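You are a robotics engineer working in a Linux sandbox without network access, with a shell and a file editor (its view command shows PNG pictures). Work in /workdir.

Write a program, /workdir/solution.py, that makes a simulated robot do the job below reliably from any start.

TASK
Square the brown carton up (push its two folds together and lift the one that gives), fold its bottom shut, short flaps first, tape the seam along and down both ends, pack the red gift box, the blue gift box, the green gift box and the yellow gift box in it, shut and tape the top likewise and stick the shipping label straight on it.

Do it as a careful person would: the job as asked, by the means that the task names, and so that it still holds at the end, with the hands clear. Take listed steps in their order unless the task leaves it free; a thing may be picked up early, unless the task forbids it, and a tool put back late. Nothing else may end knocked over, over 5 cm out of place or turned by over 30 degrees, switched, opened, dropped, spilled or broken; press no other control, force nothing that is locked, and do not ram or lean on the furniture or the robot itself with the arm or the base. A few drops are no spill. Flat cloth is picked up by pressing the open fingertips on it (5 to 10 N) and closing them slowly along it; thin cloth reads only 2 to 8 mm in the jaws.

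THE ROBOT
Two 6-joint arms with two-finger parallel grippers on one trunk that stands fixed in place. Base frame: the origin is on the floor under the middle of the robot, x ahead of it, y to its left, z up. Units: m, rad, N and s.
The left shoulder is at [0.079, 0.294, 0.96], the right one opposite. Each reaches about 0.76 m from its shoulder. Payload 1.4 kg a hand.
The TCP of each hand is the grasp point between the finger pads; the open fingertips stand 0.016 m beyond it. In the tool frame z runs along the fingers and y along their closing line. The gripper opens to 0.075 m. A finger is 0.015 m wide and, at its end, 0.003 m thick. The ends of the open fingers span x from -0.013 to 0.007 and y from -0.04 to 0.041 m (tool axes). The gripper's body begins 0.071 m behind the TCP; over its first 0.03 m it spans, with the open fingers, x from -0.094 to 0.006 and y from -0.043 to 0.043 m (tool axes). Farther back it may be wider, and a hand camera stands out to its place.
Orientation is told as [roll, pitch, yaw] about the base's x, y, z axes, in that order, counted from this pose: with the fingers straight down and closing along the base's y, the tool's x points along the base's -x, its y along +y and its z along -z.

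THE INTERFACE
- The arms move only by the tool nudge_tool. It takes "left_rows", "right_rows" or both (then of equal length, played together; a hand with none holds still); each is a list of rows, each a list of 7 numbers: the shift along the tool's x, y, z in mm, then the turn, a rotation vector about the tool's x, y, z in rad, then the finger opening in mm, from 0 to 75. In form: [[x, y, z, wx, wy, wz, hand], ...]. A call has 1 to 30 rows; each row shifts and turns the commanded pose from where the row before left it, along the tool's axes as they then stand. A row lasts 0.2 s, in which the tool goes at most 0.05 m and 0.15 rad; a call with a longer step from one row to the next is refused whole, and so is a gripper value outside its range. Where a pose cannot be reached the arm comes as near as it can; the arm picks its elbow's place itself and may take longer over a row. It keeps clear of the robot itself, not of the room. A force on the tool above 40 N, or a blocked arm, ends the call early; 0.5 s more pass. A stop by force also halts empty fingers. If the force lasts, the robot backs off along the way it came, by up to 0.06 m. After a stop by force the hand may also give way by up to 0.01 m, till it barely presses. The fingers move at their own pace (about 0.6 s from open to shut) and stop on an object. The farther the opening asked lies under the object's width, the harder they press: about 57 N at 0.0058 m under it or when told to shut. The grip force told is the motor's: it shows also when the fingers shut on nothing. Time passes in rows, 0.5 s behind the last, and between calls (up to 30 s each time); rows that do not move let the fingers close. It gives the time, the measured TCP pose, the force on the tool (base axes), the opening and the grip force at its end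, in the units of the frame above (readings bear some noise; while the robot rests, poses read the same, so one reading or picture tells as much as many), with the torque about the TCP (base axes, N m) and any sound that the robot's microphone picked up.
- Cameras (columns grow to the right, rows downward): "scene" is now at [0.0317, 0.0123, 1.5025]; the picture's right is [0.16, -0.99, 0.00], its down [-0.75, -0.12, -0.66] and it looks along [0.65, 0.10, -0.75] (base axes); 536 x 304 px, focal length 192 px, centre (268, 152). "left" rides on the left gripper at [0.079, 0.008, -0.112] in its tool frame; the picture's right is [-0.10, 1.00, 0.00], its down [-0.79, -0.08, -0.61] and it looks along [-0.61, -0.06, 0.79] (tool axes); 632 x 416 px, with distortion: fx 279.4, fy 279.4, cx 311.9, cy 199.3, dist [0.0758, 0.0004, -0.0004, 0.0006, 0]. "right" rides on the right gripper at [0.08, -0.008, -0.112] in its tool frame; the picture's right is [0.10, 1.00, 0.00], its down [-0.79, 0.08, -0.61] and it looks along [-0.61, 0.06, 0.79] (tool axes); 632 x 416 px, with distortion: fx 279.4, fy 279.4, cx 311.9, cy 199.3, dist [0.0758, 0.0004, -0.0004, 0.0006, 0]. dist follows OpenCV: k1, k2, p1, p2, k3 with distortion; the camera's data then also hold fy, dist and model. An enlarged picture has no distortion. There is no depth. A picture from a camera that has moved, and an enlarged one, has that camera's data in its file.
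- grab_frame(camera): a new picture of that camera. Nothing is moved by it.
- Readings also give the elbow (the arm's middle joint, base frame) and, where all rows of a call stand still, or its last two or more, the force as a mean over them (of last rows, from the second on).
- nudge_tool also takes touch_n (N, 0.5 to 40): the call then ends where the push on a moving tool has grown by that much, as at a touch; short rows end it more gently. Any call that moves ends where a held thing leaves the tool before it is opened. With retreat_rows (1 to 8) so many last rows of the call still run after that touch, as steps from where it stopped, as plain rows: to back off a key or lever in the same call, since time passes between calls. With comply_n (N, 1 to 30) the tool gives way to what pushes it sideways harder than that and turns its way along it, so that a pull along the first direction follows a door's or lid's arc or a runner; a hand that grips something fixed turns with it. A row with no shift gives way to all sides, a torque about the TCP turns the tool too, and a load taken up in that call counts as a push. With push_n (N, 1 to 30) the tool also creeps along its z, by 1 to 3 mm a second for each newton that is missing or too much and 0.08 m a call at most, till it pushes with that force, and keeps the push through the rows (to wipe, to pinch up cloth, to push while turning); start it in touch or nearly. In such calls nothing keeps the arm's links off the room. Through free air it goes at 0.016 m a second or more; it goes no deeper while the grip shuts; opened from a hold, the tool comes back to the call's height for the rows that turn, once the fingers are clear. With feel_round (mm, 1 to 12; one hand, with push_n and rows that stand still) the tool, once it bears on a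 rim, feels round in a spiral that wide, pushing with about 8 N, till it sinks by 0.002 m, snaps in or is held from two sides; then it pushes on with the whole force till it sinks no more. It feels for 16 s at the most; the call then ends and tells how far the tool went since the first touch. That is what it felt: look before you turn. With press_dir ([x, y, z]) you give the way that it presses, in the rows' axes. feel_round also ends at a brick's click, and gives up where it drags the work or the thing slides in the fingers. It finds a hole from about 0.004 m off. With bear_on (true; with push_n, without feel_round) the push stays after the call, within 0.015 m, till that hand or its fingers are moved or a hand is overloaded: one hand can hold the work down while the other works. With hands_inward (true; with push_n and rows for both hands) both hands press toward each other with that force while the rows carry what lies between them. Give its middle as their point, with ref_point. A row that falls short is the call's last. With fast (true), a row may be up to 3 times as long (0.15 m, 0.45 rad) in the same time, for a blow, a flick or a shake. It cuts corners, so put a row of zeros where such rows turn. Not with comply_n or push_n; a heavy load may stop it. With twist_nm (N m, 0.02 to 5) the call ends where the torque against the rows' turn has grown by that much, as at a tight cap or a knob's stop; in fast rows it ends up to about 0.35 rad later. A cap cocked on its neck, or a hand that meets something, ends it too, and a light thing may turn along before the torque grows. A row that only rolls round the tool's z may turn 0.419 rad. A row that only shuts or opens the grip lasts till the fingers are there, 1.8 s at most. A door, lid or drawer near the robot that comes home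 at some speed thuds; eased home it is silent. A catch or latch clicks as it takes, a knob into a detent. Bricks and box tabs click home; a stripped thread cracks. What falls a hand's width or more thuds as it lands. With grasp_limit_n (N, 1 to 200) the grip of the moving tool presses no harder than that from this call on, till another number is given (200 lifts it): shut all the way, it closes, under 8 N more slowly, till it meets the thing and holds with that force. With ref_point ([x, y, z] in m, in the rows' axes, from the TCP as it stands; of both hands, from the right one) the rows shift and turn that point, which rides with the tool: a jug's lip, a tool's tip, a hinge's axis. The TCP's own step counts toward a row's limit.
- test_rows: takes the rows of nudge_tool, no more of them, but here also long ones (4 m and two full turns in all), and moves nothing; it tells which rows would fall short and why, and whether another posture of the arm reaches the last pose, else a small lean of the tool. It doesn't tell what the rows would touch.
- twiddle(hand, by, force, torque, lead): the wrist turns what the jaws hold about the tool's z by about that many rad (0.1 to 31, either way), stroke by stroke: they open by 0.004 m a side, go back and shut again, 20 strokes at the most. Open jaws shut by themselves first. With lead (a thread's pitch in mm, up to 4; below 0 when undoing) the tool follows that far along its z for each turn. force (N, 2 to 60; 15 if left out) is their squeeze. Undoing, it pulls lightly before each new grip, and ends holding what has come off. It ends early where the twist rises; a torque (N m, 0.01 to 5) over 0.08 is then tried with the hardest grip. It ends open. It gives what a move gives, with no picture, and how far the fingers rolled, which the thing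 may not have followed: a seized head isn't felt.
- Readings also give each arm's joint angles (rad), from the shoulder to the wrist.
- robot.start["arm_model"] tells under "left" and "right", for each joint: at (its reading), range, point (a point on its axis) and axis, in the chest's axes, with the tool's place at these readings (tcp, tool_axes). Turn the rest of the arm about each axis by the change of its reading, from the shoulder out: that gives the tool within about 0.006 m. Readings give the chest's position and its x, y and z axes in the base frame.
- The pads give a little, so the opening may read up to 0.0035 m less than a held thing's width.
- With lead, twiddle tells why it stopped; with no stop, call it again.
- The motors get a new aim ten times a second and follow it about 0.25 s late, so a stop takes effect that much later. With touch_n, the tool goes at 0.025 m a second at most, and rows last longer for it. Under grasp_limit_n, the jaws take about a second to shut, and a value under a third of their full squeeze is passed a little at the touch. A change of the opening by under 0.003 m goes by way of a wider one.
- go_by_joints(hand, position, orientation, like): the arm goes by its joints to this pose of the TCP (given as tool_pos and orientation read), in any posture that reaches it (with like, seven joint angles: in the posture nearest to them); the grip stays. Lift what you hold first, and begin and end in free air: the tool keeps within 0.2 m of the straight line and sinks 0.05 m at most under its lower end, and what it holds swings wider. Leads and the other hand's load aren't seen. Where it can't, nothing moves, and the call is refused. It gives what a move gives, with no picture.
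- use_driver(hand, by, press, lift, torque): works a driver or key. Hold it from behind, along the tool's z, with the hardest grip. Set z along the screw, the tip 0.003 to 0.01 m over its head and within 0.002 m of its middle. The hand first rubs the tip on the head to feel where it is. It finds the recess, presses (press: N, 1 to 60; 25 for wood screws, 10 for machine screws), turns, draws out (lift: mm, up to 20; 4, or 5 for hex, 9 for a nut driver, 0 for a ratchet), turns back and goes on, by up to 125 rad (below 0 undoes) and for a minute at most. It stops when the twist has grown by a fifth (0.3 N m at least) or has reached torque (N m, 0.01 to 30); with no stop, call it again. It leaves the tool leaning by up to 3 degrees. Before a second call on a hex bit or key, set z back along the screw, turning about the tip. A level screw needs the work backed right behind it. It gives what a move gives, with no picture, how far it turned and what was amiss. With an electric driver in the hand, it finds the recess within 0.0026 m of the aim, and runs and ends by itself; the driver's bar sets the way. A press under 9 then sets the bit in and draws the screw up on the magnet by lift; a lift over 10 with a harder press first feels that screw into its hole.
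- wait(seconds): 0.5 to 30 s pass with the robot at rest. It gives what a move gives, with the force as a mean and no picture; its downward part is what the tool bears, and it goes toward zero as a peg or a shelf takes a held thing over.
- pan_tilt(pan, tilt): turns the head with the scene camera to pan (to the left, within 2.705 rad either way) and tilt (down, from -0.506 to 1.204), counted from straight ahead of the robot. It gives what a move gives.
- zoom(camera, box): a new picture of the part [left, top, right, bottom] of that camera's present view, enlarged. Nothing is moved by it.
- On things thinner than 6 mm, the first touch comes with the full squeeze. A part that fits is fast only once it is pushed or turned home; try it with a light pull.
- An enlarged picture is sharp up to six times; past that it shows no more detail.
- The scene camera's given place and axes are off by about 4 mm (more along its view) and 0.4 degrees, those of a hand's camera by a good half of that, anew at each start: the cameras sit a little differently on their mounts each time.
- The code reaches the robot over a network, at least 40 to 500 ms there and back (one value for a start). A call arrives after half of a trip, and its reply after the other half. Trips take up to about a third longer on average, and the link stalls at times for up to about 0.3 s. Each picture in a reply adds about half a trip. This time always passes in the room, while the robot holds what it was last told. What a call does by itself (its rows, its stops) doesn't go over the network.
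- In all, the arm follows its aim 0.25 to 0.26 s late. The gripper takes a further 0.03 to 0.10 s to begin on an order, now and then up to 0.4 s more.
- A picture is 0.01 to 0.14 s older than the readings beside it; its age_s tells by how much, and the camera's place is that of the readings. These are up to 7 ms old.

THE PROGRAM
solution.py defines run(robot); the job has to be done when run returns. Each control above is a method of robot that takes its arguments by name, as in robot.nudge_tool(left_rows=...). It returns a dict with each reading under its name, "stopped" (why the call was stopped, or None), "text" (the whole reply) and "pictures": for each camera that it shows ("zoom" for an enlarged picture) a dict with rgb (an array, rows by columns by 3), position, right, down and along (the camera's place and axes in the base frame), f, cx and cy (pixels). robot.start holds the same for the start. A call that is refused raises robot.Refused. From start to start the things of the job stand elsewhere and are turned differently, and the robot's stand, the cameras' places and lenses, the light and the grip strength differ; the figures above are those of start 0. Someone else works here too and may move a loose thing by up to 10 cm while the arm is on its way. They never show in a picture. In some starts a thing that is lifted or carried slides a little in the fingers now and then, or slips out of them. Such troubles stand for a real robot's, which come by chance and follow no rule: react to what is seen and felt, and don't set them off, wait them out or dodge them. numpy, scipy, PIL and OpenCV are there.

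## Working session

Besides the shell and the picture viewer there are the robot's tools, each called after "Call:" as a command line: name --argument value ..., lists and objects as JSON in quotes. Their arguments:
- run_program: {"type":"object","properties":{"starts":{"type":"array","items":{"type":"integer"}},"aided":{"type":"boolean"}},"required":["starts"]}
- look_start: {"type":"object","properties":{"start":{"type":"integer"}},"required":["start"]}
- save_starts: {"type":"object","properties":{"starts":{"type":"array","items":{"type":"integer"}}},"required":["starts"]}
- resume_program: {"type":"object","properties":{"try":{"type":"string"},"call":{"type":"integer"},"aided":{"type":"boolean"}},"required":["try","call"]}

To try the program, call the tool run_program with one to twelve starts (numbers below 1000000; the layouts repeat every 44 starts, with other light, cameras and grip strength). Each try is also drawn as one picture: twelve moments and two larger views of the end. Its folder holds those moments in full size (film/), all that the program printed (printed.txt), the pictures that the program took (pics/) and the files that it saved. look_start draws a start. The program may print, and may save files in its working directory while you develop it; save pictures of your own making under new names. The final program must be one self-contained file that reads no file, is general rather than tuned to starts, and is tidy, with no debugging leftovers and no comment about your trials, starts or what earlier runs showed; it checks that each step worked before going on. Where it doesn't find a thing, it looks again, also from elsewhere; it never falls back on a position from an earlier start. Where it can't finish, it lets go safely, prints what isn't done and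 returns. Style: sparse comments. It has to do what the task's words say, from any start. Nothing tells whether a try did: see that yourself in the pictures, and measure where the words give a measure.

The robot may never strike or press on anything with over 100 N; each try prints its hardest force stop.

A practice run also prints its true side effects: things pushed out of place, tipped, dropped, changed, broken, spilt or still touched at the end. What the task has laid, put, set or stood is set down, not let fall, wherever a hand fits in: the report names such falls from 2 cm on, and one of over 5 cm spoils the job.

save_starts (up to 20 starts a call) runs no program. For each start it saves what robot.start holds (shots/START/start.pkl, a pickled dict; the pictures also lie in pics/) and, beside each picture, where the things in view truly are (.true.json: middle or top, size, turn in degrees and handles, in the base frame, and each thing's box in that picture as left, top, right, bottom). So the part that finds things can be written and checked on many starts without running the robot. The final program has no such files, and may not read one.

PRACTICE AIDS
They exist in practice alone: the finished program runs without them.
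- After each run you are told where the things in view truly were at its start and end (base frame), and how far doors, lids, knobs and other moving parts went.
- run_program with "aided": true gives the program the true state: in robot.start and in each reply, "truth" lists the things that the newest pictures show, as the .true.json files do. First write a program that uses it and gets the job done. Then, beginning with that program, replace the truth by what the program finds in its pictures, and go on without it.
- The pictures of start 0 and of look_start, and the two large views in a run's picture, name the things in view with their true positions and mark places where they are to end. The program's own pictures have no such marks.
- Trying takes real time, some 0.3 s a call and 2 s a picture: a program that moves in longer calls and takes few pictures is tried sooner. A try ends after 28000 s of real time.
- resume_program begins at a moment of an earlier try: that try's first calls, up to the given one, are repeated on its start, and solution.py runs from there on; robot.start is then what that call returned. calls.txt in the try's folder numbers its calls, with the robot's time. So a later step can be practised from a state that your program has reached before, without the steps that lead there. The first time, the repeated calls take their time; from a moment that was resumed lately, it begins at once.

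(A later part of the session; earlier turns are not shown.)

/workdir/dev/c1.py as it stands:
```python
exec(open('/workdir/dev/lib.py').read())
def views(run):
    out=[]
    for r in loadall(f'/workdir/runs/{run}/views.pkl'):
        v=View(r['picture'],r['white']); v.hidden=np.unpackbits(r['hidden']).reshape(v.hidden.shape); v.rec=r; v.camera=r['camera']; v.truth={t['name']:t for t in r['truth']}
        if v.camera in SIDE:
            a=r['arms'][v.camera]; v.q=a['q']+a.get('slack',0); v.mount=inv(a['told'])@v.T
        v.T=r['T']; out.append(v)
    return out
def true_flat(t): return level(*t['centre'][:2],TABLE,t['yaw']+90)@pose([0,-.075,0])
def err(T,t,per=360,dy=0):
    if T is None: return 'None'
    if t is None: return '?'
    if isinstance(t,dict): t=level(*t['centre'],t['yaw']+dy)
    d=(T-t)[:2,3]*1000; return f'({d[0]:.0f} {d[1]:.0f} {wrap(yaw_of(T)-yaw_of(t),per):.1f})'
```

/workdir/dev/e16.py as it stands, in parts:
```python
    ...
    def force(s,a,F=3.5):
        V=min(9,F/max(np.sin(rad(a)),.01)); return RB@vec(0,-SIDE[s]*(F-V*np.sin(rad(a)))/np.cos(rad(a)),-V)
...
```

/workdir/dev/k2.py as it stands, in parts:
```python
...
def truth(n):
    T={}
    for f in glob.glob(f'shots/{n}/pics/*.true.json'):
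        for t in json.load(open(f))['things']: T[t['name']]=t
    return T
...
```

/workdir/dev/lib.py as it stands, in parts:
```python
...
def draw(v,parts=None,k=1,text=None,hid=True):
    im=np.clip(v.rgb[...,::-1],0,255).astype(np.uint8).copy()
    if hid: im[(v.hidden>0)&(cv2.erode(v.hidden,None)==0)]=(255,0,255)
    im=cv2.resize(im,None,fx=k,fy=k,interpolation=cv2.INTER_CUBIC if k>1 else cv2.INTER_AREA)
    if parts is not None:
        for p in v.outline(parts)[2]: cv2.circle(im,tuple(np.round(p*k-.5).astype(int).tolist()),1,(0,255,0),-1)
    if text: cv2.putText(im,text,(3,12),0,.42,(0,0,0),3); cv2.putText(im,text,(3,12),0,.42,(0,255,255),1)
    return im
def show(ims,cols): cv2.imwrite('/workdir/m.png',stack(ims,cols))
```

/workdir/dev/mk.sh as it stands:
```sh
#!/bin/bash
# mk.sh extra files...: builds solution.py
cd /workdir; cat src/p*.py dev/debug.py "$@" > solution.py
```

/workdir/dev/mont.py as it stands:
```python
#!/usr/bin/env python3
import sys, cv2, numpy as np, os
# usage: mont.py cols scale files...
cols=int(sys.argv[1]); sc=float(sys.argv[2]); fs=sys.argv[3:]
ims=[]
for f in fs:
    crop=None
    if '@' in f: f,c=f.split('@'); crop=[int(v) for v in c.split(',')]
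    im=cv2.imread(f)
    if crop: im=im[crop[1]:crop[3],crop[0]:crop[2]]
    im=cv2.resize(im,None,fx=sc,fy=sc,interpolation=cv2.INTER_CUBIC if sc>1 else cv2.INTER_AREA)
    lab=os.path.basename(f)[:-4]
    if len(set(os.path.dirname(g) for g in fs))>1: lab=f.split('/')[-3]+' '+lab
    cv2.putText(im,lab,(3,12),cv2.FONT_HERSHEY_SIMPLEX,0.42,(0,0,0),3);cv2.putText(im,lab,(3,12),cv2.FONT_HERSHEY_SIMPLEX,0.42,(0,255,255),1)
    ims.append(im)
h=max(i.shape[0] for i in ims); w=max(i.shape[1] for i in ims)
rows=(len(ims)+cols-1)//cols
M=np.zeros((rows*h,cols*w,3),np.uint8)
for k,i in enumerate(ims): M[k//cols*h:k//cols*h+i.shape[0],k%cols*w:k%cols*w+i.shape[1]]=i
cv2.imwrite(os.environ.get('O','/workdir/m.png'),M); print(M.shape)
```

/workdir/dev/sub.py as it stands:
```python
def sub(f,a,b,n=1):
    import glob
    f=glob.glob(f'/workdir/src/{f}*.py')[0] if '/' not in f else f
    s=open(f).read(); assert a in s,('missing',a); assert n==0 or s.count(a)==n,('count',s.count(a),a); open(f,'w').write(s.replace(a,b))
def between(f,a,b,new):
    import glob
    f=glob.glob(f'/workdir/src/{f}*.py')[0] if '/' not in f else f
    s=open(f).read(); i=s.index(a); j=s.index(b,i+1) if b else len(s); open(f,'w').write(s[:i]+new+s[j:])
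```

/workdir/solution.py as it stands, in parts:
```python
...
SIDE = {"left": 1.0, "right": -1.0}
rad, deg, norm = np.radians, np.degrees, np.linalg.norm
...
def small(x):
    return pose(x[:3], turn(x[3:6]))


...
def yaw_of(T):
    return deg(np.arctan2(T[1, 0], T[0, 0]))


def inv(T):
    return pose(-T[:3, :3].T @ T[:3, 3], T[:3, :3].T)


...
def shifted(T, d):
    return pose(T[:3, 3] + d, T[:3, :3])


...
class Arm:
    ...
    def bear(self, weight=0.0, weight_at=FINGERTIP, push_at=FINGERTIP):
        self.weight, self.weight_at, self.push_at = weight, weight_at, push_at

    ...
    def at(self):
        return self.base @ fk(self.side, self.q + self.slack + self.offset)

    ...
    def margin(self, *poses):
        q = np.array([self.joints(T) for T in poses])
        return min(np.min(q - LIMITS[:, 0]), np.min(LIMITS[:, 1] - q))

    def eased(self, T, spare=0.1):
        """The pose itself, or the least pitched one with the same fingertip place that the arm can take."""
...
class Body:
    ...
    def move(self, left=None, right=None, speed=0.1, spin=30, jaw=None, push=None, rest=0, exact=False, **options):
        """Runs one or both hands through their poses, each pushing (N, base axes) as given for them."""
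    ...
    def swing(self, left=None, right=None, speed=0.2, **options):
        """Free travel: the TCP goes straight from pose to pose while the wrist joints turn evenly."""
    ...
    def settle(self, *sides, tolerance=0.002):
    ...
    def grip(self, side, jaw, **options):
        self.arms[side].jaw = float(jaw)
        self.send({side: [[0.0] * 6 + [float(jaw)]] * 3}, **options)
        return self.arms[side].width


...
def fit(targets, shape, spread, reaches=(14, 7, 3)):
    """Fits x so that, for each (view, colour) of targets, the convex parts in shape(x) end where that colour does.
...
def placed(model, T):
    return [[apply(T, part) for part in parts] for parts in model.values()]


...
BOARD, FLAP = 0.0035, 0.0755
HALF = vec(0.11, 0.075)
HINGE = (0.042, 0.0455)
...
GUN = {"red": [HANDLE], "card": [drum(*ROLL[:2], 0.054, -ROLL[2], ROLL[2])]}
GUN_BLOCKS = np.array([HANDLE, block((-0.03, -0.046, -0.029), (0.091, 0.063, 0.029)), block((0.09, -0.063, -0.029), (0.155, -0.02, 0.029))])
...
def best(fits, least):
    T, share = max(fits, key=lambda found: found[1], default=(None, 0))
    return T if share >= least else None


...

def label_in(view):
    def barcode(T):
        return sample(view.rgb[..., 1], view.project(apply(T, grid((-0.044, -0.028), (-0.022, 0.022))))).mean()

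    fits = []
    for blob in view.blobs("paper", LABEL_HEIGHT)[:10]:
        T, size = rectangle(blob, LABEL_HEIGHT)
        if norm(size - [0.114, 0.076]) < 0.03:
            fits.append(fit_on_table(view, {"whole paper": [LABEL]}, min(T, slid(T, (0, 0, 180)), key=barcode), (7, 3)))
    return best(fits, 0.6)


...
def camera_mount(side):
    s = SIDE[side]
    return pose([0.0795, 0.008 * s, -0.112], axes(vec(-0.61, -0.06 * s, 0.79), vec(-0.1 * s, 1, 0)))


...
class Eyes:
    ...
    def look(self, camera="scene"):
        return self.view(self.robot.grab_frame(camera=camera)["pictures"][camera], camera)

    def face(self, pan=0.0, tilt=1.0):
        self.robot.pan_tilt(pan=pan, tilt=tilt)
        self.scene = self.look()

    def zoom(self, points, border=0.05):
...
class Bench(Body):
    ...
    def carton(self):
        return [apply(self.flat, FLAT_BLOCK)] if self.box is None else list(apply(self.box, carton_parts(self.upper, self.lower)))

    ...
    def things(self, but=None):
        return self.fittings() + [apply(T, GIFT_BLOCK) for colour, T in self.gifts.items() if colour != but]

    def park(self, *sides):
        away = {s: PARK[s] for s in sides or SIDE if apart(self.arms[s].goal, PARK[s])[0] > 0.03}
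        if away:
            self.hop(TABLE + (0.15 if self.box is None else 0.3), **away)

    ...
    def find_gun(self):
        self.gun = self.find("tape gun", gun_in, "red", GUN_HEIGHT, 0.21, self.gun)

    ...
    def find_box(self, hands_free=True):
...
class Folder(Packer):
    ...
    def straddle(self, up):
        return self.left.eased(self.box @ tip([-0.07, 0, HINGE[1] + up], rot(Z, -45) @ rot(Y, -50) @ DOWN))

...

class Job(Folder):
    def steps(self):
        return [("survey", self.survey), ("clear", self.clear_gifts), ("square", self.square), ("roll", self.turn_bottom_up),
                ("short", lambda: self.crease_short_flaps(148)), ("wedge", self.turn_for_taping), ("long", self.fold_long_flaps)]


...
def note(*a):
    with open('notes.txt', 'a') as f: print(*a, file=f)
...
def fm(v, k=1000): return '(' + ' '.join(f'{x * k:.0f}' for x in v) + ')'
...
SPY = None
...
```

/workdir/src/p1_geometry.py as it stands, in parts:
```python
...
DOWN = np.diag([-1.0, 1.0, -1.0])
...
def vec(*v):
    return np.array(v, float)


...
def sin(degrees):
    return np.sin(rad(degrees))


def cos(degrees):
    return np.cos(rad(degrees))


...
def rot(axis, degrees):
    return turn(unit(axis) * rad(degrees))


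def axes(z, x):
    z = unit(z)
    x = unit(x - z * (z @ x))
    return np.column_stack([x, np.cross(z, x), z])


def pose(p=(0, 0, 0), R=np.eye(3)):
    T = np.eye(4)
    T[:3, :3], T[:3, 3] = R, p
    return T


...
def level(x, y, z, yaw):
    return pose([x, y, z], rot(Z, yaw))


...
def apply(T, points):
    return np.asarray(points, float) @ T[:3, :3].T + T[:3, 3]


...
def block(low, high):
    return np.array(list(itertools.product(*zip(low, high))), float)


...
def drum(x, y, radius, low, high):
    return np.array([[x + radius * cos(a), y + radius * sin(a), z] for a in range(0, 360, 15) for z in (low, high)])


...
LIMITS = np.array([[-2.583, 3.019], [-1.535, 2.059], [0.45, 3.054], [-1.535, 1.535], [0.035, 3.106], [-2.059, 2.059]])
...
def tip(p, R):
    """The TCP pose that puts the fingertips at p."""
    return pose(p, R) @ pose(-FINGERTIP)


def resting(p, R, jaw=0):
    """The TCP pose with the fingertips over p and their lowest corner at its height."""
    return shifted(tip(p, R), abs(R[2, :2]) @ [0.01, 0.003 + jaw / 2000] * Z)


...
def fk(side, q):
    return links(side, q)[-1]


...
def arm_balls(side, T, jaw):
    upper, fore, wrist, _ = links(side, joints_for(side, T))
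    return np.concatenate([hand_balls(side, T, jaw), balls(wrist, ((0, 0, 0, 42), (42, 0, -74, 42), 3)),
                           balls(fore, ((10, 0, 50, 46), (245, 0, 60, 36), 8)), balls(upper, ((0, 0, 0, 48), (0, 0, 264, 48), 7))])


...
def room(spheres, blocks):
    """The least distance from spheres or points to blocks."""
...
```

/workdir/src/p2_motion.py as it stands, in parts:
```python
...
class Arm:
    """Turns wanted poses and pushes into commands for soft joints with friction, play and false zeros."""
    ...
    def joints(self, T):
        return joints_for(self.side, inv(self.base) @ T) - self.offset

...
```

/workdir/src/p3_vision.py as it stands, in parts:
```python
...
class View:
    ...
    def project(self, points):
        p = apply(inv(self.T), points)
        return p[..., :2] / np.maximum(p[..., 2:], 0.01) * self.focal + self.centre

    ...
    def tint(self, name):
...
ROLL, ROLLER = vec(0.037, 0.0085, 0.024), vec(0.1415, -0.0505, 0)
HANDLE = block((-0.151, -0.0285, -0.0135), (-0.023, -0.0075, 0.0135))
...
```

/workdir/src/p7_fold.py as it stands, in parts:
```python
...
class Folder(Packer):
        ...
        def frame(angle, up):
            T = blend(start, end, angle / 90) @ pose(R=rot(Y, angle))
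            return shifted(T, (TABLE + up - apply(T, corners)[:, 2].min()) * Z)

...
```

```bash
cd /workdir && cat > dev/k4.py <<'E'
exec(open('dev/c1.py').read())
st=pickle.load(open('shots/1/start.pkl','rb')); R=Arm('right',st); L=Arm('left',st)
def gun_at(frame,u,w,p,v=0): return frame@pose([u,v,w],axes(Y,vec(-cos(p),0,-sin(p))))@pose(-ROLLER)
body=[block((-.2,-.42,0),(.14,.42,.94)),block((-.05,-.05,0),(.05,.05,1.5)),block((0,-.36,.9),(.13,-.24,1.03))]
def ok(G,x,y,yaw,top,p):
    g=gun_at(level(x,y,top,yaw+180),*p); T=g@G
    q=R.joints(T); m=min(np.min(q-LIMITS[:,0]),np.min(LIMITS[:,1]-q))
    return m>.1 and min(room(arm_balls('right',T,22)[:-15],body),room(apply(g,HANDLE),body))>.01
yaws=range(-90,121,15)
print(' '*26,' '.join(f'{a:5d}' for a in yaws))
for lean,flip in ((42,0),(20,0),(0,0)):
  G=tip([-.04,-.018,-.02],rot(Y,-lean)@rot(Z,flip)@DOWN)
  for top in (.908,.835):
   for x,y in ((.42,-.2),(.42,-.12),(.42,-.05),(.42,.02),(.35,-.12),(.35,-.05),(.35,.02)):
      far=[max([p for p in range(45,91,3) if ok(G,x,y,a,top,(-.13,-.045,p))],default=0) for a in yaws]
      near=[min([p for p in range(30,58,3) if ok(G,x,y,a,top,(.1255,-.05,p)) and ok(G,x,y,a,top,(.11,.012,p))],default=0) for a in yaws]
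      print(f'{lean:3d}{flip:3d} {top} {x:6.2f}{y:6.2f} ',' '.join(f"{f or ' .'}/{n or '. '}" for f,n in zip(far,near)))
E
OMP_NUM_THREADS=1 python3 dev/k4.py
```

```text
                             -90   -75   -60   -45   -30   -15     0    15    30    45    60    75    90   105   120
 42  0 0.908   0.42 -0.20   ./.   ./.   ./.   ./.   ./.  84/.  75/54 63/.  48/.   ./.   ./.   ./.   ./.   ./.   ./. 
 42  0 0.908   0.42 -0.12   ./.   ./.   ./.   ./.   ./.  90/.  81/51 69/48 60/.   ./.   ./.   ./.   ./.   ./.   ./. 
 42  0 0.908   0.42 -0.05   ./.   ./.   ./.   ./.   ./.   ./.  81/.  72/42 63/36 51/.   ./.   ./.   ./.   ./.   ./. 
 42  0 0.908   0.42  0.02   ./.   ./.   ./.   ./.   ./.   ./.  45/.  69/42 60/33 51/.   ./.   ./.   ./.   ./.   ./. 
 42  0 0.908   0.35 -0.12   ./.   ./.   ./.   ./.   ./.  90/.  87/.  78/.  66/.  51/.   ./.   ./.   ./.   ./.   ./. 
 42  0 0.908   0.35 -0.05   ./.   ./.   ./.   ./.   ./.   ./.  90/.  81/54 72/.  60/.   ./.   ./.   ./.   ./.   ./. 
 42  0 0.908   0.35  0.02   ./.   ./.   ./.   ./.   ./.   ./.   ./.  81/.  72/45 63/.  48/.   ./.   ./.   ./.   ./. 
 42  0 0.835   0.42 -0.20   ./.   ./.   ./.   ./.   ./.  90/.  81/.  72/.  60/.   ./.   ./.   ./.   ./.   ./.   ./. 
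 42  0 0.835   0.42 -0.12   ./.   ./.   ./.   ./.   ./.  90/.  84/.  75/51 66/.  51/.   ./.   ./.   ./.   ./.   ./. 
 42  0 0.835   0.42 -0.05   ./.   ./.   ./.   ./.   ./.   ./.  84/.  75/54 66/48 57/.   ./.   ./.   ./.   ./.   ./. 
 42  0 0.835   0.42  0.02   ./.   ./.   ./.   ./.   ./.   ./.  45/.  75/54 66/42 57/36  ./.   ./.   ./.   ./.   ./. 
 42  0 0.835   0.35 -0.12   ./.   ./.   ./.   ./.   ./.  90/.  90/.  84/.  75/.  63/.   ./.   ./.   ./.   ./.   ./. 
 42  0 0.835   0.35 -0.05   ./.   ./.   ./.   ./.   ./.   ./.  90/.  87/.  78/57 66/.  54/.   ./.   ./.   ./.   ./. 
 42  0 0.835   0.35  0.02   ./.   ./.   ./.   ./.   ./.   ./.   ./.  84/.  75/57 66/48 57/.   ./.   ./.   ./.   ./. 
 20  0 0.908   0.42 -0.20   ./.   ./.   ./.   ./.   ./.  90/.  69/.   ./.   ./.   ./.   ./.   ./.   ./.   ./.   ./. 
 20  0 0.908   0.42 -0.12   ./.   ./.   ./.   ./.   ./.   ./.  84/51 63/.   ./.   ./.   ./.   ./.   ./.   ./.   ./. 
 20  0 0.908   0.42 -0.05   ./.   ./.   ./.   ./.   ./.   ./.  60/.  72/39 45/.   ./.   ./.   ./.   ./.   ./.   ./. 
 20  0 0.908   0.42  0.02   ./.   ./.   ./.   ./.   ./.   ./.   ./.  72/48 54/36  ./.   ./.   ./.   ./.   ./.   ./. 
 20  0 0.908   0.35 -0.12   ./.   ./.   ./.   ./.   ./.   ./.  90/.  72/.   ./.   ./.   ./.   ./.   ./.   ./.   ./. 
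 20  0 0.908   0.35 -0.05   ./.   ./.   ./.   ./.   ./.   ./.  48/.  84/54 60/.   ./.   ./.   ./.   ./.   ./.   ./. 
 20  0 0.908   0.35  0.02   ./.   ./.   ./.   ./.   ./.   ./.   ./.  87/.  69/42  ./.   ./.   ./.   ./.   ./.   ./. 
 20  0 0.835   0.42 -0.20   ./.   ./.   ./.   ./.   ./.  90/.  78/57 45/.   ./.   ./.   ./.   ./.   ./.   ./.   ./. 
 20  0 0.835   0.42 -0.12   ./.   ./.   ./.   ./.   ./.   ./.  90/.  69/54  ./.   ./.   ./.   ./.   ./.   ./.   ./. 
 20  0 0.835   0.42 -0.05   ./.   ./.   ./.   ./.   ./.   ./.  60/.  75/45 54/.   ./.   ./.   ./.   ./.   ./.   ./. 
 20  0 0.835   0.42  0.02   ./.   ./.   ./.   ./.   ./.   ./.   ./.  75/51 60/39  ./.   ./.   ./.   ./.   ./.   ./. 
 20  0 0.835   0.35 -0.12   ./.   ./.   ./.   ./.   ./.   ./.  90/.  81/.  48/.   ./.   ./.   ./.   ./.   ./.   ./. 
 20  0 0.835   0.35 -0.05   ./.   ./.   ./.   ./.   ./.   ./.  48/.  90/.  69/.   ./.   ./.   ./.   ./.   ./.   ./. 
 20  0 0.835   0.35  0.02   ./.   ./.   ./.   ./.   ./.   ./.   ./.  90/.  75/57 51/.   ./.   ./.   ./.   ./.   ./. 
  0  0 0.908   0.42 -0.20   ./.   ./.   ./.   ./.   ./.   ./.   ./.   ./.   ./.   ./.   ./.   ./.   ./.   ./.   ./. 
  0  0 0.908   0.42 -0.12   ./.   ./.   ./.   ./.   ./.   ./.   ./.   ./.   ./.   ./.   ./.   ./.   ./.   ./.   ./. 
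  0  0 0.908   0.42 -0.05   ./.   ./.   ./.   ./.   ./.   ./.   ./.   ./.   ./.   ./.   ./.   ./.   ./.   ./.   ./. 
  0  0 0.908   0.42  0.02   ./.   ./.   ./.   ./.   ./.   ./.   ./.   ./.   ./.   ./.   ./.   ./.   ./.   ./.   ./. 
  0  0 0.908   0.35 -0.12   ./.   ./.   ./.   ./.   ./.   ./.   ./.   ./.   ./.   ./.   ./.   ./.   ./.   ./.   ./. 
  0  0 0.908   0.35 -0.05   ./.   ./.   ./.   ./.   ./.   ./.   ./.   ./.   ./.   ./.   ./.   ./.   ./.   ./.   ./. 
  0  0 0.908   0.35  0.02   ./.   ./.   ./.   ./.   ./.   ./.   ./.   ./.   ./.   ./.   ./.   ./.   ./.   ./.   ./. 
  0  0 0.835   0.42 -0.20   ./.   ./.   ./.   ./.   ./.   ./.   ./.   ./.   ./.   ./.   ./.   ./.   ./.   ./.   ./. 
  0  0 0.835   0.42 -0.12   ./.   ./.   ./.   ./.   ./.   ./.   ./.   ./.   ./.   ./.   ./.   ./.   ./.   ./.   ./. 
  0  0 0.835   0.42 -0.05   ./.   ./.   ./.   ./.   ./.   ./.   ./.   ./.   ./.   ./.   ./.   ./.   ./.   ./.   ./. 
  0  0 0.835   0.42  0.02   ./.   ./.   ./.   ./.   ./.   ./.   ./.   ./.   ./.   ./.   ./.   ./.   ./.   ./.   ./. 
  0  0 0.835   0.35 -0.12   ./.   ./.   ./.   ./.   ./.   ./.   ./.   ./.   ./.   ./.   ./.   ./.   ./.   ./.   ./. 
  0  0 0.835   0.35 -0.05   ./.   ./.   ./.   ./.   ./.   ./.   ./.   ./.   ./.   ./.   ./.   ./.   ./.   ./.   ./. 
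  0  0 0.835   0.35  0.02   ./.   ./.   ./.   ./.   ./.   ./.   ./.   ./.   ./.   ./.   ./.   ./.   ./.   ./.   ./. 
```

```bash
cd /workdir && cat > src/p8_tape.py <<'E'


# ---------------------------------------------------------------- taping

GRASP = vec(-0.04, -0.018, 0)
GUN_HOLD = tip(GRASP - 0.02 * Z, rot(Y, -40) @ DOWN)
END = HALF[0] + BOARD


class Taper(Folder):
    def hold_gun(self, hold):
        self.hold = hold
        self.right.bear(3.8, apply(inv(hold), 0.015 * X), apply(inv(hold), ROLLER))

    def take_gun(self):
        self.find_gun()
        hand = self.gun @ GUN_HOLD
        self.swing(right=shifted(hand, 0.08 * Z), jaw=60, exact=True)
        self.move(right=hand, speed=0.05, exact=True)
        self.settle("right")
        self.grip("right", 0)
        self.hold_gun(GUN_HOLD)
        self.move(right=shifted(hand, 0.1 * Z), speed=0.06)

    def see_gun(self):
        T = self.right.at @ inv(self.hold)
        seen = held_gun_in(self.eyes.zoom(apply(T, GUN_BLOCKS), 0.02), T, GRASP)
        if seen is not None:
            self.hold_gun(inv(seen) @ self.right.at)
        return seen is not None

    def seam(self):
        """The middle of the shut flaps, with x toward the robot."""
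        return level(*apply(self.box, (HINGE[1] + BOARD / 2) * Z), yaw_of(self.box) + 180)

    def gun_at(self, roller, pitch):
        return self.seam() @ pose(roller, axes(Y, vec(-cos(pitch), 0, -sin(pitch)))) @ pose(-ROLLER) @ self.hold

    def run_roller(self, stations):
        """Presses the roller along stations (place along, height, slope of the surface, pitch, force), mending its way at each."""
        arm, R = self.right, self.seam()[:3, :3]
        for u, w, slope, pitch, press in stations:
            along, _, out = rot(Y, slope).T
            arm.goal = arm.at
            self.move(right=self.gun_at(vec(u, 0, w) + 0.012 * out + self.felt, pitch), speed=0.02, spin=12, rest=1,
                      push={"right": R @ (self.drag[0] * along + self.drag[1] * Y - press * out)})
            miss = arm.miss @ R
            self.drag = np.clip(self.drag - vec(80 * miss @ along, 70 * miss[1]), -4, 4)
            if slope % 90 == 0:
                self.felt = np.clip(self.felt + 0.7 * (miss @ out) * out, -0.01, 0.01)
E
python3 - <<'E'
import sys; sys.path.insert(0,'dev')
from sub import *
sub('p4','def label_in(view):','''def held_gun_in(view, T, grasp):
    moved = lambda x: T @ pose(grasp) @ small(x) @ pose(-grasp)
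    x, share = fit([(view, "red"), (view, "whole tape")], lambda x: placed(GUN, moved(x)), vec(0.005, 0.003, 0.005, 0.02, 0.08, 0.02), (24, 14, 7, 3))
    return best([(moved(x), share)], 0.35)


def label_in(view):''')
sub('p9','Job(Folder)','Job(Taper)')
sub('p5','for s in sides or SIDE if apart','for s in sides or [s for s, arm in self.arms.items() if not arm.push.any()] if apart')
E
cat > dev/x4.py <<'E'
def gt(job,tag=''):
    t=SPY.truth.get('red tape gun'); a=job.right; S=job.seam(); T=a.at@inv(job.hold); G=inv(S)@T
    note('  ##',tag,'roller',fm(apply(G,ROLLER)),f'p{deg(np.arctan2(-G[2,0],-G[0,0])):.0f}','F',fm(a.force@S[:3,:3],1),'drag',getattr(job,'drag',vec(0)).round(1),'gun',fm(T[:3,3]),f'y{yaw_of(T):.0f} t{deg(np.arccos(T[2,2])):.0f} low{apply(T,ROLLER)[2]*1000-12:.0f}','|',t and (fm(t['centre']),t['yaw'],t['tilt'],t['foot_top_z'][0]))
def after(job):
    job.take_gun(); gt(job,'lifted'); note(SPY.truth.get('red tape gun'))
    job.swing(right=[shifted(job.right.goal,vec(0,.05,.15)),job.gun_at([-.14,0,.04],50)],speed=.15,exact=True)
    job.eyes.look('left'); gt(job,'hover'); note(job.see_gun()); gt(job,'seen')
    P=max(p for p in range(50,80) if job.right.margin(job.gun_at([-.145,0,-.045],p))>.08); note('P',P)
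    job.move(right=[job.gun_at([-.155,0,.0],52),job.gun_at([-.15,0,-.045],P-1)],speed=.05,exact=True); gt(job,'behind')
    job.felt,job.drag=np.zeros(3),np.zeros(2)
    def go(L):
        for s in L: job.run_roller([s]); gt(job,fm(s[:2]))
    go([(-END,w,-90,P,f) for w,f in ((-.045,4),(-.035,4),(-.025,4),(-.016,3),(-.008,3),(-.002,2.5))])
    job.eyes.look('left'); job.felt*=0
    go([(-END,0,-60,P-3,2),(-END,0,-25,P-6,3)]+[(u,0,0,P-8,4) for u in (-.108,-.096,-.084,-.07,-.055)])
    job.eyes.look('left'); note(job.see_gun()); gt(job,'seen')
    S=lambda h:job.left.eased(job.seam()@resting([0,-.06,h],rot(Z,180)@rot(X,-40)@axes(-Z,Y)))
    job.move(left=job.straddle(.03),speed=.05)
    job.swing(left=[shifted(job.straddle(.04),vec(-.03,.12,0)),shifted(S(.05),.04*Y)])
    job.move(left=[S(.02),S(0)],push=dict(left=[0*Z,-10*Z]),speed=.04); job.find_box(False)
    go([(u,0,0,np.interp(u,(-.05,.1),(P-8,42)),4) for u in np.arange(-.04,.101,.02)])
    note(job.see_gun()); gt(job,'seen')
    go([(.11,0,0,40,3),(END,0,30,39,3),(END,0,65,38,2.5)]+[(END,w,90,38,3.5) for w in (-.004,-.014,-.024,-.034,-.044,-.054)])
    note(job.see_gun()); gt(job,'seen')
    for p in (43,47,51,55,59):
        job.heard=''; go([(END,-.056,90,p,3)])
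        if 'snap' in job.heard: break
    job.move(right=[job.gun_at([.16,0,-.05],45),job.gun_at([.16,0,.05],45)],speed=.05)
    job.swing(right=job.gun_at([.0,.2,.05],45)); job.move(left=S(.04),speed=.05); job.park('left'); job.find_box(False)
    cam=lambda p,at,x:pose(p,axes(at-p,x))@inv(camera_mount('left'))
    F=apply(job.seam(),[-.11,0,-.03])
    C=[cam(F+rot(Z,25+a)@vec(d*cos(e),0,d*sin(e)),F+o,rot(Z,b)@X) for a in (50,65) for d in (.2,.25) for e in (30,45) for b in range(0,360,20) for o in (0*X,.08*X)]
    C=[T for T in C if job.left.margin(T)>.1 and room(arm_balls('left',T,75),job.things()+job.carton())>.02]; note(len(C))
    if C: job.swing(left=[shifted(C[0],vec(0,.05,.05)),C[0]],rest=2); job.eyes.look('left'); job.park('left')
    job.eyes.face(0,1.2); job.eyes.face(-1.2,1.2)
E
dev/mk.sh dev/x4.py; python3 -c "import ast;ast.parse(open('solution.py').read())"
```

```text
(no output)
```

Call:
resume_program --try "035_start1" --call 231 --aided true

```text
start 1: the program crashed; ended at 552 s after 39 calls; force stops 3, the hardest at 40 N; side effects: parcel back bottom is still touched; parcel front bottom is still touched; parcel gun is still touched; picture: runs/036_start1/film.png
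truly, at the start (base frame, m): brown carton middle [0.46, -0.015, 0.742], turned -90.0 degrees; red gift box middle [0.641, 0.076, 0.756], turned -118.0 degrees; brown carton inside top [0.42, -0.015, 0.818], turned -90.0 degrees; blue gift box middle [0.428, 0.309, 0.756], turned 133.0 degrees; green gift box middle [0.363, 0.186, 0.756], turned -14.0 degrees; yellow gift box middle [0.493, 0.156, 0.756], turned -106.0 degrees; shipping label middle [0.68, -0.37, 0.815], turned -90.0 degrees; brown carton back bottom flap middle [0.376, -0.165, 0.751], turned to 0.0 degrees (shut 90.0, open 0.0); brown carton front bottom flap middle [0.376, -0.015, 0.742], turned to 0.0 degrees (shut 90.0, open 0.0); brown carton left bottom flap middle [0.38, 0.02, 0.748], turned to 0.0 degrees (shut 90.0, open 0.0); brown carton back wall middle [0.46, -0.165, 0.751], turned to 178.0 degrees (shut 90.0, open 0.0); brown carton left wall middle [0.46, 0.02, 0.748], turned to 2.0 degrees (shut 90.0, open 0.0); brown carton back top flap middle [0.544, -0.165, 0.751], turned to 0.0 degrees (shut 90.0, open 0.0); brown carton front top flap middle [0.544, -0.015, 0.742], turned to 0.0 degrees (shut 90.0, open 0.0); brown carton left top flap middle [0.54, 0.02, 0.748], turned to 0.0 degrees (shut 90.0, open 0.0)
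truly, at the end (base frame, m): brown carton middle [0.266, 0.02, 0.86], turned -157.0 degrees; red gift box middle [0.552, 0.451, 0.756], turned -92.0 degrees; brown carton inside top [0.285, -0.051, 0.905], turned -157.0 degrees; blue gift box middle [0.428, 0.309, 0.756], turned 133.0 degrees; green gift box middle [0.353, 0.45, 0.756], turned -91.0 degrees; yellow gift box middle [0.55, 0.336, 0.756], turned -150.0 degrees; shipping label middle [0.68, -0.37, 0.815], turned -90.0 degrees; brown carton front bottom flap middle [0.265, -0.013, 0.922], turned to 67.0 degrees (shut 90.0, open 0.0); brown carton back bottom flap middle [0.292, -0.089, 0.913], turned to 90.3 degrees (shut 90.0, open 0.0); brown carton right bottom flap middle [0.216, -0.082, 0.891], turned to 90.0 degrees (shut 90.0, open 0.0); red tape gun middle [0.263, -0.113, 1.109], turned 18.0 degrees; brown carton left bottom flap middle [0.347, -0.023, 0.922], turned to 90.0 degrees (shut 90.0, open 0.0); brown carton back wall middle [0.317, -0.124, 0.872], turned to 92.6 degrees (shut 90.0, open 0.0); brown carton right wall middle [0.191, -0.095, 0.842], turned to 87.4 degrees (shut 90.0, open 0.0); brown carton front top flap middle [0.285, 0.02, 0.779], turned to 0.6 degrees (shut 90.0, open 0.0); brown carton back top flap middle [0.336, -0.125, 0.791], turned to -0.8 degrees (shut 90.0, open 0.0)
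truly, parts that move: brown carton back bottom flap turns from 90 (shut) to 0 (open) degrees: 0 at the start, 0 to 90.3 on the way, 90.3 at the end; brown carton front bottom flap turns from 90 (shut) to 0 (open) degrees: 0 at the start, -5.6 to 90.3 on the way, 67 at the end; brown carton left bottom flap turns from 90 (shut) to 0 (open) degrees: 0 at the start, 0 to 134 on the way, 90 at the end; brown carton back wall turns from 90 (shut) to 0 (open) degrees: 178 at the start, 45 to 178 on the way, 92.6 at the end; brown carton left wall turns from 90 (shut) to 0 (open) degrees: 2 at the start, 2 to 135 on the way, 87.4 at the end; brown carton back top flap turns from 90 (shut) to 0 (open) degrees: 0 at the start, -3.5 to 2.6 on the way, -0.8 at the end; brown carton front top flap turns from 90 (shut) to 0 (open) degrees: 0 at the start, -0.5 to 5.6 on the way, 0.6 at the end; brown carton left top flap turns from 90 (shut) to 0 (open) degrees: 0 at the start, 0 to 0 on the way, 0 at the end
Traceback (most recent call last):
  File "solution.py", line 1348, in run
    note(f'== end @{SPY.calls} {SPY.time:.0f}s'); after(job)
                                                  ~~~~~^^^^^
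  File "solution.py", line 1399, in after
    go([(u,0,0,np.interp(u,(-.05,.1),(P-8,42)),4) for u in np.arange(-.04,.101,.02)])
    ~~^^^^^^^^^^^^^^^^^^^^^^^^^^^^^^^^^^^^^^^^^^^^^^^^^^^^^^^^^^^^^^^^^^^^^^^^^^^^^^^
  File "solution.py", line 1390, in go
    for s in L: job.run_roller([s]); gt(job,fm(s[:2]))
                ~~~~~~~~~~~~~~^^^^^
  File "solution.py", line 1257, in run_roller
    self.move(right=self.gun_at(vec(u, 0, w) + 0.012 * out + self.felt, pitch), speed=0.02, spin=12, rest=1,
    ~~~~~~~~~^^^^^^^^^^^^^^^^^^^^^^^^^^^^^^^^^^^^^^^^^^^^^^^^^^^^^^^^^^^^^^^^^^^^^^^^^^^^^^^^^^^^^^^^^^^^^^^
  File "solution.py", line 333, in move
    raise Trouble(f"the {s} hand cannot reach its work")
<run_path>.Trouble: the right hand cannot reach its work
```

```bash
cd /workdir && cut -c1-200 runs/036_start1/notes.txt | head -60; P=runs/036_start1/pics; python3 dev/mont.py 3 0.8 $(ls $P/*.png | head -6)
```

```text
resumed /workdir/runs/035_start1/state_478.90_0.355.pkl 478.9
== end @231 479s
   found tape gun (486 -476 769) 11
 #233 482s take_gun:1230 r(453 -504 828) e(3 -3 -1) F(-0 0 -1) w60 B(417 -14 861) y25 t180 w92 b[90 - 90 90] t[0 - 2 -0]
 #234 485s take_gun:1231 r(452 -505 750) e(2 -4 1) F(0 0 -0) w60 B(417 -14 861) y25 t180 w92 b[90 - 90 90] t[0 - 2 -0]
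 #235 487s take_gun:1232 r(451 -504 749) e(2 -3 0) F(1 0 -0) w60 B(417 -14 861) y25 t180 w92 b[90 - 90 90] t[0 - 2 -0]
 #236 488s take_gun:1232 r(451 -504 749) e(2 -3 0) F(0 1 -1) w60 B(417 -14 861) y25 t180 w92 b[90 - 90 90] t[0 - 2 -0]
 #237 490s take_gun:1233 r(451 -504 749) e(2 -3 0) F(0 1 0) w22 B(417 -14 861) y25 t180 w92 b[90 - 90 90] t[0 - 2 -0]
 #238 492s take_gun:1235 r(634 -499 859) e(-0 0 -10) F(-1 -1 -7) w22 B(417 -14 861) y25 t180 w92 b[90 - 90 90] t[0 - 2 -0]
  ## lifted roller (5 536 -49) p1 F (1 1 -7) drag [0.] gun (485 -476 862) y11 t1 low847 | ('(483 -480 862)', 10.0, 1, 0.829)
{'name': 'red tape gun', 'centre': [0.483, -0.48, 0.862], 'size': [0.307, 0.125, 0.058], 'yaw': 10.0, 'tilt': 1, 'foot_top_z': [0.829, 0.894], 'handles': [[0.393, -0.513, 0.863]]}
 #239 498s after:1384 r(536 44 939) e(-6 -5 -9) F(-0 0 -4) w22 B(417 -14 861) y25 t180 w92 b[90 - 90 90] t[0 - 2 -0]
  ## hover roller (-132 2 31) p51 F (0 -0 -4) drag [0.] gun (491 24 1081) y24 t90 low927 | ('(497 20 1075)', 23.0, 89, 0.915)
False
  ## seen roller (-132 2 31) p51 F (0 -0 -4) drag [0.] gun (491 24 1081) y24 t90 low927 | ('(497 20 1075)', 23.0, 89, 0.915)
P 63
 #242 502s after:1387 r(551 47 865) e(0 -6 2) F(-4 0 -5) w22 B(416 -13 861) y25 t180 w92 b[90 90 90 90] t[- -0 2 -]
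  ## behind roller (-148 6 -43) p62 F (3 -2 -5) drag [0.] gun (532 39 1014) y24 t90 low853 | ('(536 31 1006)', 20.0, 89, 0.84)
 #243 504s run_roller:1257 r(537 42 849) e(8 -1 -14) F(12 3 -2) w22 B(414 -14 863) y25 t179 w92 b[90 90 90 88]
  ## (-114 -45) roller (-132 4 -59) p63 F (-12 2 -2) drag [ 1.1 -0.3] gun (519 35 999) y24 t90 low837 | ('(528 29 994)', 21.0, 89, 0.828)
 #244 506s run_roller:1257 r(524 44 871) e(-10 -1 -2) F(-1 1 -6) w22 B(410 -11 862) y28 t180 w92 b[90 90 90 88]
  ## (-114 -35) roller (-121 -3 -37) p65 F (1 -2 -6) drag [ 1.3 -0.1] gun (512 35 1021) y27 t91 low859 | ('(520 28 1015)', 24.0, 90, 0.85)
 #245 507s run_roller:1257 r(524 44 872) e(-3 1 -11) F(6 3 -6) w22 B(410 -11 862) y28 t179 w92 b[90 90 90 88]
  ## (-114 -25) roller (-122 -2 -36) p64 F (-7 -1 -6) drag [2.2 0.1] gun (510 35 1021) y27 t91 low860 | ('(518 28 1016)', 24.0, 90, 0.851)
 #246 509s run_roller:1257 r(523 43 888) e(-3 2 -4) F(5 2 -5) w22 B(410 -10 861) y28 t180 w92 b[90 90 90 89]
  ## (-114 -16) roller (-120 -3 -20) p64 F (-6 1 -5) drag [2.5 0.3] gun (508 34 1037) y26 t91 low876 | ('(515 27 1032)', 24.0, 90, 0.866)
 #247 511s run_roller:1257 r(523 43 901) e(-1 2 1) F(2 1 -6) w22 B(410 -10 861) y28 t180 w92 b[90 90 90 89]
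  ## (-114 -8) roller (-121 -3 -7) p63 F (-2 0 -6) drag [2.5 0.5] gun (506 34 1050) y26 t91 low889 | ('(514 27 1042)', 23.0, 90, 0.877)
 #248 512s run_roller:1257 r(523 43 915) e(-1 2 9) F(0 -0 -5) w22 B(410 -10 861) y28 t180 w92 b[90 90 90 89]
  ## (-114 -2) roller (-121 -3 7) p62 F (0 0 -5) drag [1.8 0.7] gun (505 33 1064) y26 t91 low903 | ('(511 26 1057)', 23.0, 90, 0.891)
 #250 513s run_roller:1257 r(529 41 896) e(2 -1 -19) F(7 2 -4) w22 B(410 -11 861) y28 t180 w92 b[90 90 90 89]
  ## (-114 0) roller (-125 2 -13) p61 F (-7 1 -4) drag [3.1 0.6] gun (507 32 1044) y24 t90 low884 | ('(513 24 1032)', 22.0, 89, 0.867)
 #251 515s run_roller:1257 r(521 36 895) e(-2 -4 -24) F(10 2 -2) w22 B(409 -15 861) y26 t180 w92 b[90 90 90 89]
  ## (-114 0) roller (-115 3 -13) p59 F (-10 2 -2) drag [3.7 0.4] gun (494 25 1043) y24 t90 low883 | ('(502 19 1038)', 21.0, 89, 0.873)
 #252 518s run_roller:1257 r(517 28 890) e(4 -8 -30) F(10 4 -2) w22 B(407 -18 861) y25 t180 w92 b[90 90 90 89]
  ## (-108 0) roller (-109 9 -18) p57 F (-11 1 -2) drag [ 3.7 -0.3] gun (486 16 1037) y23 t89 low878 | ('(495 10 1034)', 21.0, 89, 0.87)
 #253 520s run_roller:1257 r(511 26 887) e(9 -5 -23) F(10 3 -2) w22 B(401 -21 861) y25 t180 w92 b[90 90 90 89]
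  ## (-96 0) roller (-102 8 -21) p56 F (-10 2 -2) drag [ 4.  -0.8] gun (477 13 1033) y23 t89 low875 | ('(487 6 1030)', 21.0, 89, 0.868)
 #254 522s run_roller:1257 r(489 18 886) e(-2 -8 -25) F(10 2 -2) w22 B(380 -29 861) y26 t180 w92 b[90 90 90 89]
  ## (-84 0) roller (-79 6 -23) p58 F (-10 2 -2) drag [ 3.6 -1.3] gun (459 6 1033) y23 t89 low874 | ('(469 0 1030)', 21.0, 89, 0.867)
 #255 524s run_roller:1257 r(488 17 890) e(9 -2 -21) F(9 3 -3) w22 B(379 -29 861) y26 t180 w92 b[90 90 90 89]
  ## (-70 0) roller (-77 6 -19) p55 F (-10 1 -3) drag [ 4.  -1.7] gun (451 4 1035) y23 t89 low878 | ('(461 -2 1033)', 22.0, 89, 0.872)
 #256 527s run_roller:1257 r(464 9 889) e(-1 -4 -21) F(9 4 -2) w22 B(356 -36 861) y26 t180 w92 b[90 90 90 89]
  ## (-55 0) roller (-53 4 -19) p57 F (-10 1 -2) drag [ 3.8 -2. ] gun (432 -3 1035) y23 t89 low877 | ('(441 -9 1034)', 22.0, 89, 0.871)
False
  ## seen roller (-53 4 -19) p57 F (-10 1 -2) drag [ 3.8 -2. ] gun (432 -3 1035) y23 t89 low877 | ('(441 -9 1034)', 22.0, 89, 0.871)
   > left hand out of reach, approached as far as the arm can: row 4 (row 4: the arm would meet the other arm; short by 0.02 m and 0.017 rad)
 #259 529s after:1396 l(347 -39 922) e(0 0 0) F(-4 2 3) w75 B(325 -45 862) y26 t179 w89 b[90 90 83 88] t[- - 3 -]
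   > left hand out of reach, approached as far as the arm can: row 1 (row 1: the arm would meet the other arm; short by 0.023 m and 0.14 rad)
 #260 529s after:1397 l(347 -39 922) e(0 0 0) F(-3 3 3) w75 B(324 -45 862) y26 t179 w89 b[90 90 83 88] t[- - 3 -]
   > left hand out of reach, approached as far as the arm can: row 1 (row 1: the arm would meet the other arm; short by 0.008 m and 0.07 rad)
 #261 530s after:1398 l(347 -39 922) e(0 0 0) F(-3 1 3) w75 B(324 -45 862) y26 t179 w89 b[90 90 83 88] t[- - 3 -]
   box True (287 -62 861) 25 c90 (90 90 90 90) | B(324 -45 862) y26 t179 w89 b[90 90 83 88] t[- - 3 -]
   > right hand out of reach, approached as far as the arm can: row 1 (row 1: the arm would meet the other arm; short by 0.017 m and 0.122 rad)
 #263 532s run_roller:1257 r(433 -0 881) e(0 0 0) F(10 -0 -2) w22 B(324 -45 862) y26 t179 w89 b[90 90 83 88] t[- - 3 -]
  ## (-40 0) roller (-159 6 -27) p64 F (-9 4 -2) drag [ 3.8 -2. ] gun (419 -11 1030) y26 t92 low869 | ('(428 -17 1029)', 25.0, 92, 0.863)
   > right hand out of reach, approached as far as the arm can: row 3 (row 3: the arm would meet the other arm; short by 0.004 m and 0.0 rad)
 #264 533s run_roller:1257 r(434 -2 889) e(0 0 0) F(11 0 -4) w22 B(323 -46 862) y26 t179 w90 b[90 90 82 88] t[- - 2 -]
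  ## (-20 0) roller (-159 8 -20) p62 F (-10 4 -4) drag [ 3.8 -2. ] gun (416 -14 1037) y26 t92 low877 | ('(425 -21 1034)', 23.0, 91, 0.868)
   > right hand out of reach, approached as far as the arm can: row 4 (row 4: the arm would meet the other arm; short by 0.005 m and 0.0 rad)
(666, 1518, 3)
```

View /workdir/m.png

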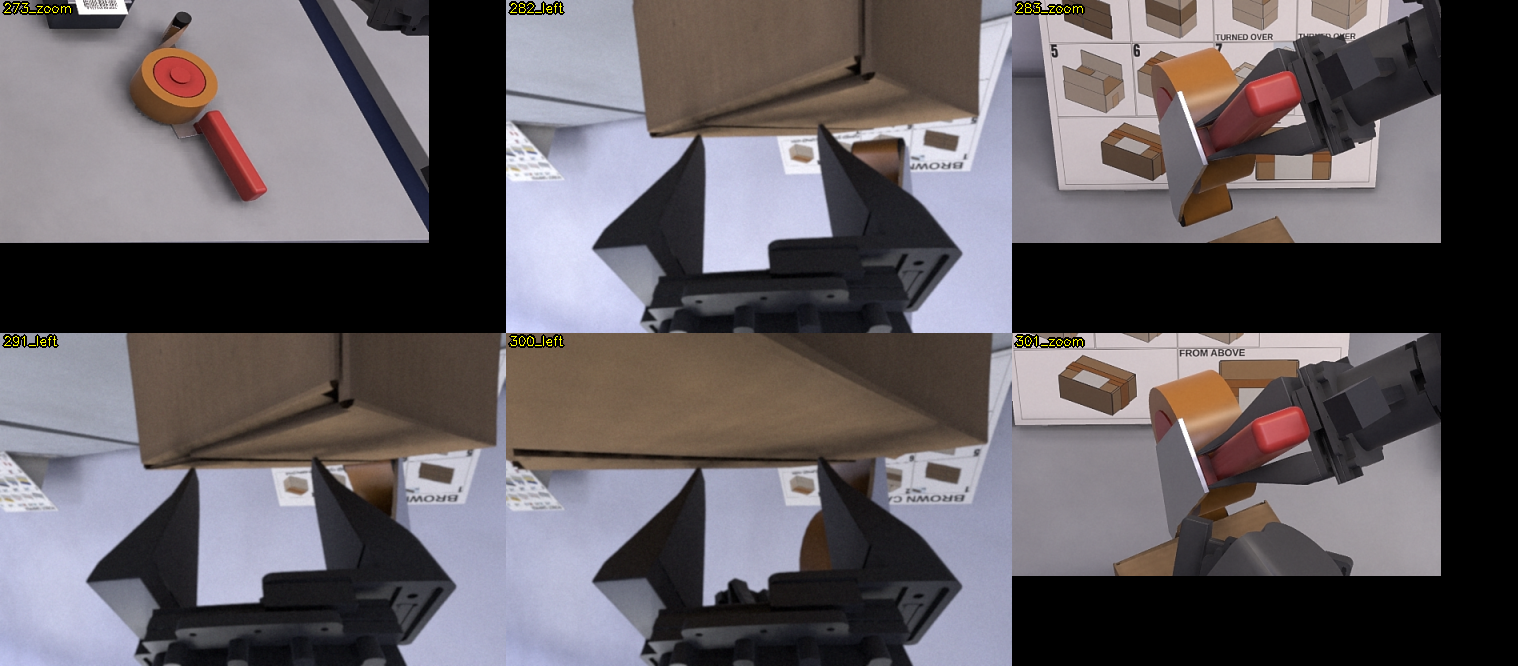

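```bash
cd /workdir && cat > dev/c9.py <<'E'
exec(open('/workdir/dev/c1.py').read())
ims=[]
for v in views(sys.argv[1]):
    if not v.rec['by'].startswith('see_gun'): continue
    a=v.rec['arms']['right']; at=a['base']@fk('right',a['q']+a['slack']+a['offset']); T=at@inv(GUN_HOLD); t=v.truth['red tape gun']
    print(T[:3,3],t['centre'],apply(T,[-.0935,-.017,0]),t['handles'],t['foot_top_z'])
    im=draw(v,None,1.4)
    for P in [*sum(placed(GUN,T),[]),apply(T,drum(*ROLLER[:2],.012,-.024,.024))]:
        cv2.polylines(im,[cv2.convexHull((v.project(P)*1.4).astype(np.int32))],True,(0,255,0))
    ims+= [im,cv2.resize(np.dstack([v.tint('card')*90,v.tint('tape')*200,v.tint('red')*255]),None,fx=1.4,fy=1.4)]
show(ims,2)
E
OMP_NUM_THREADS=1 python3 dev/c9.py 036_start1
```

```text
[0.4913 0.024  1.0809] [0.497, 0.02, 1.075] [ 0.4262 -0.0058  1.1435] [[0.431, -0.008, 1.139]] [0.915, 1.235]
[ 0.4316 -0.0031  1.035 ] [0.441, -0.009, 1.034] [ 0.372  -0.0294  1.1042] [[0.38, -0.035, 1.101]] [0.871, 1.196]
```

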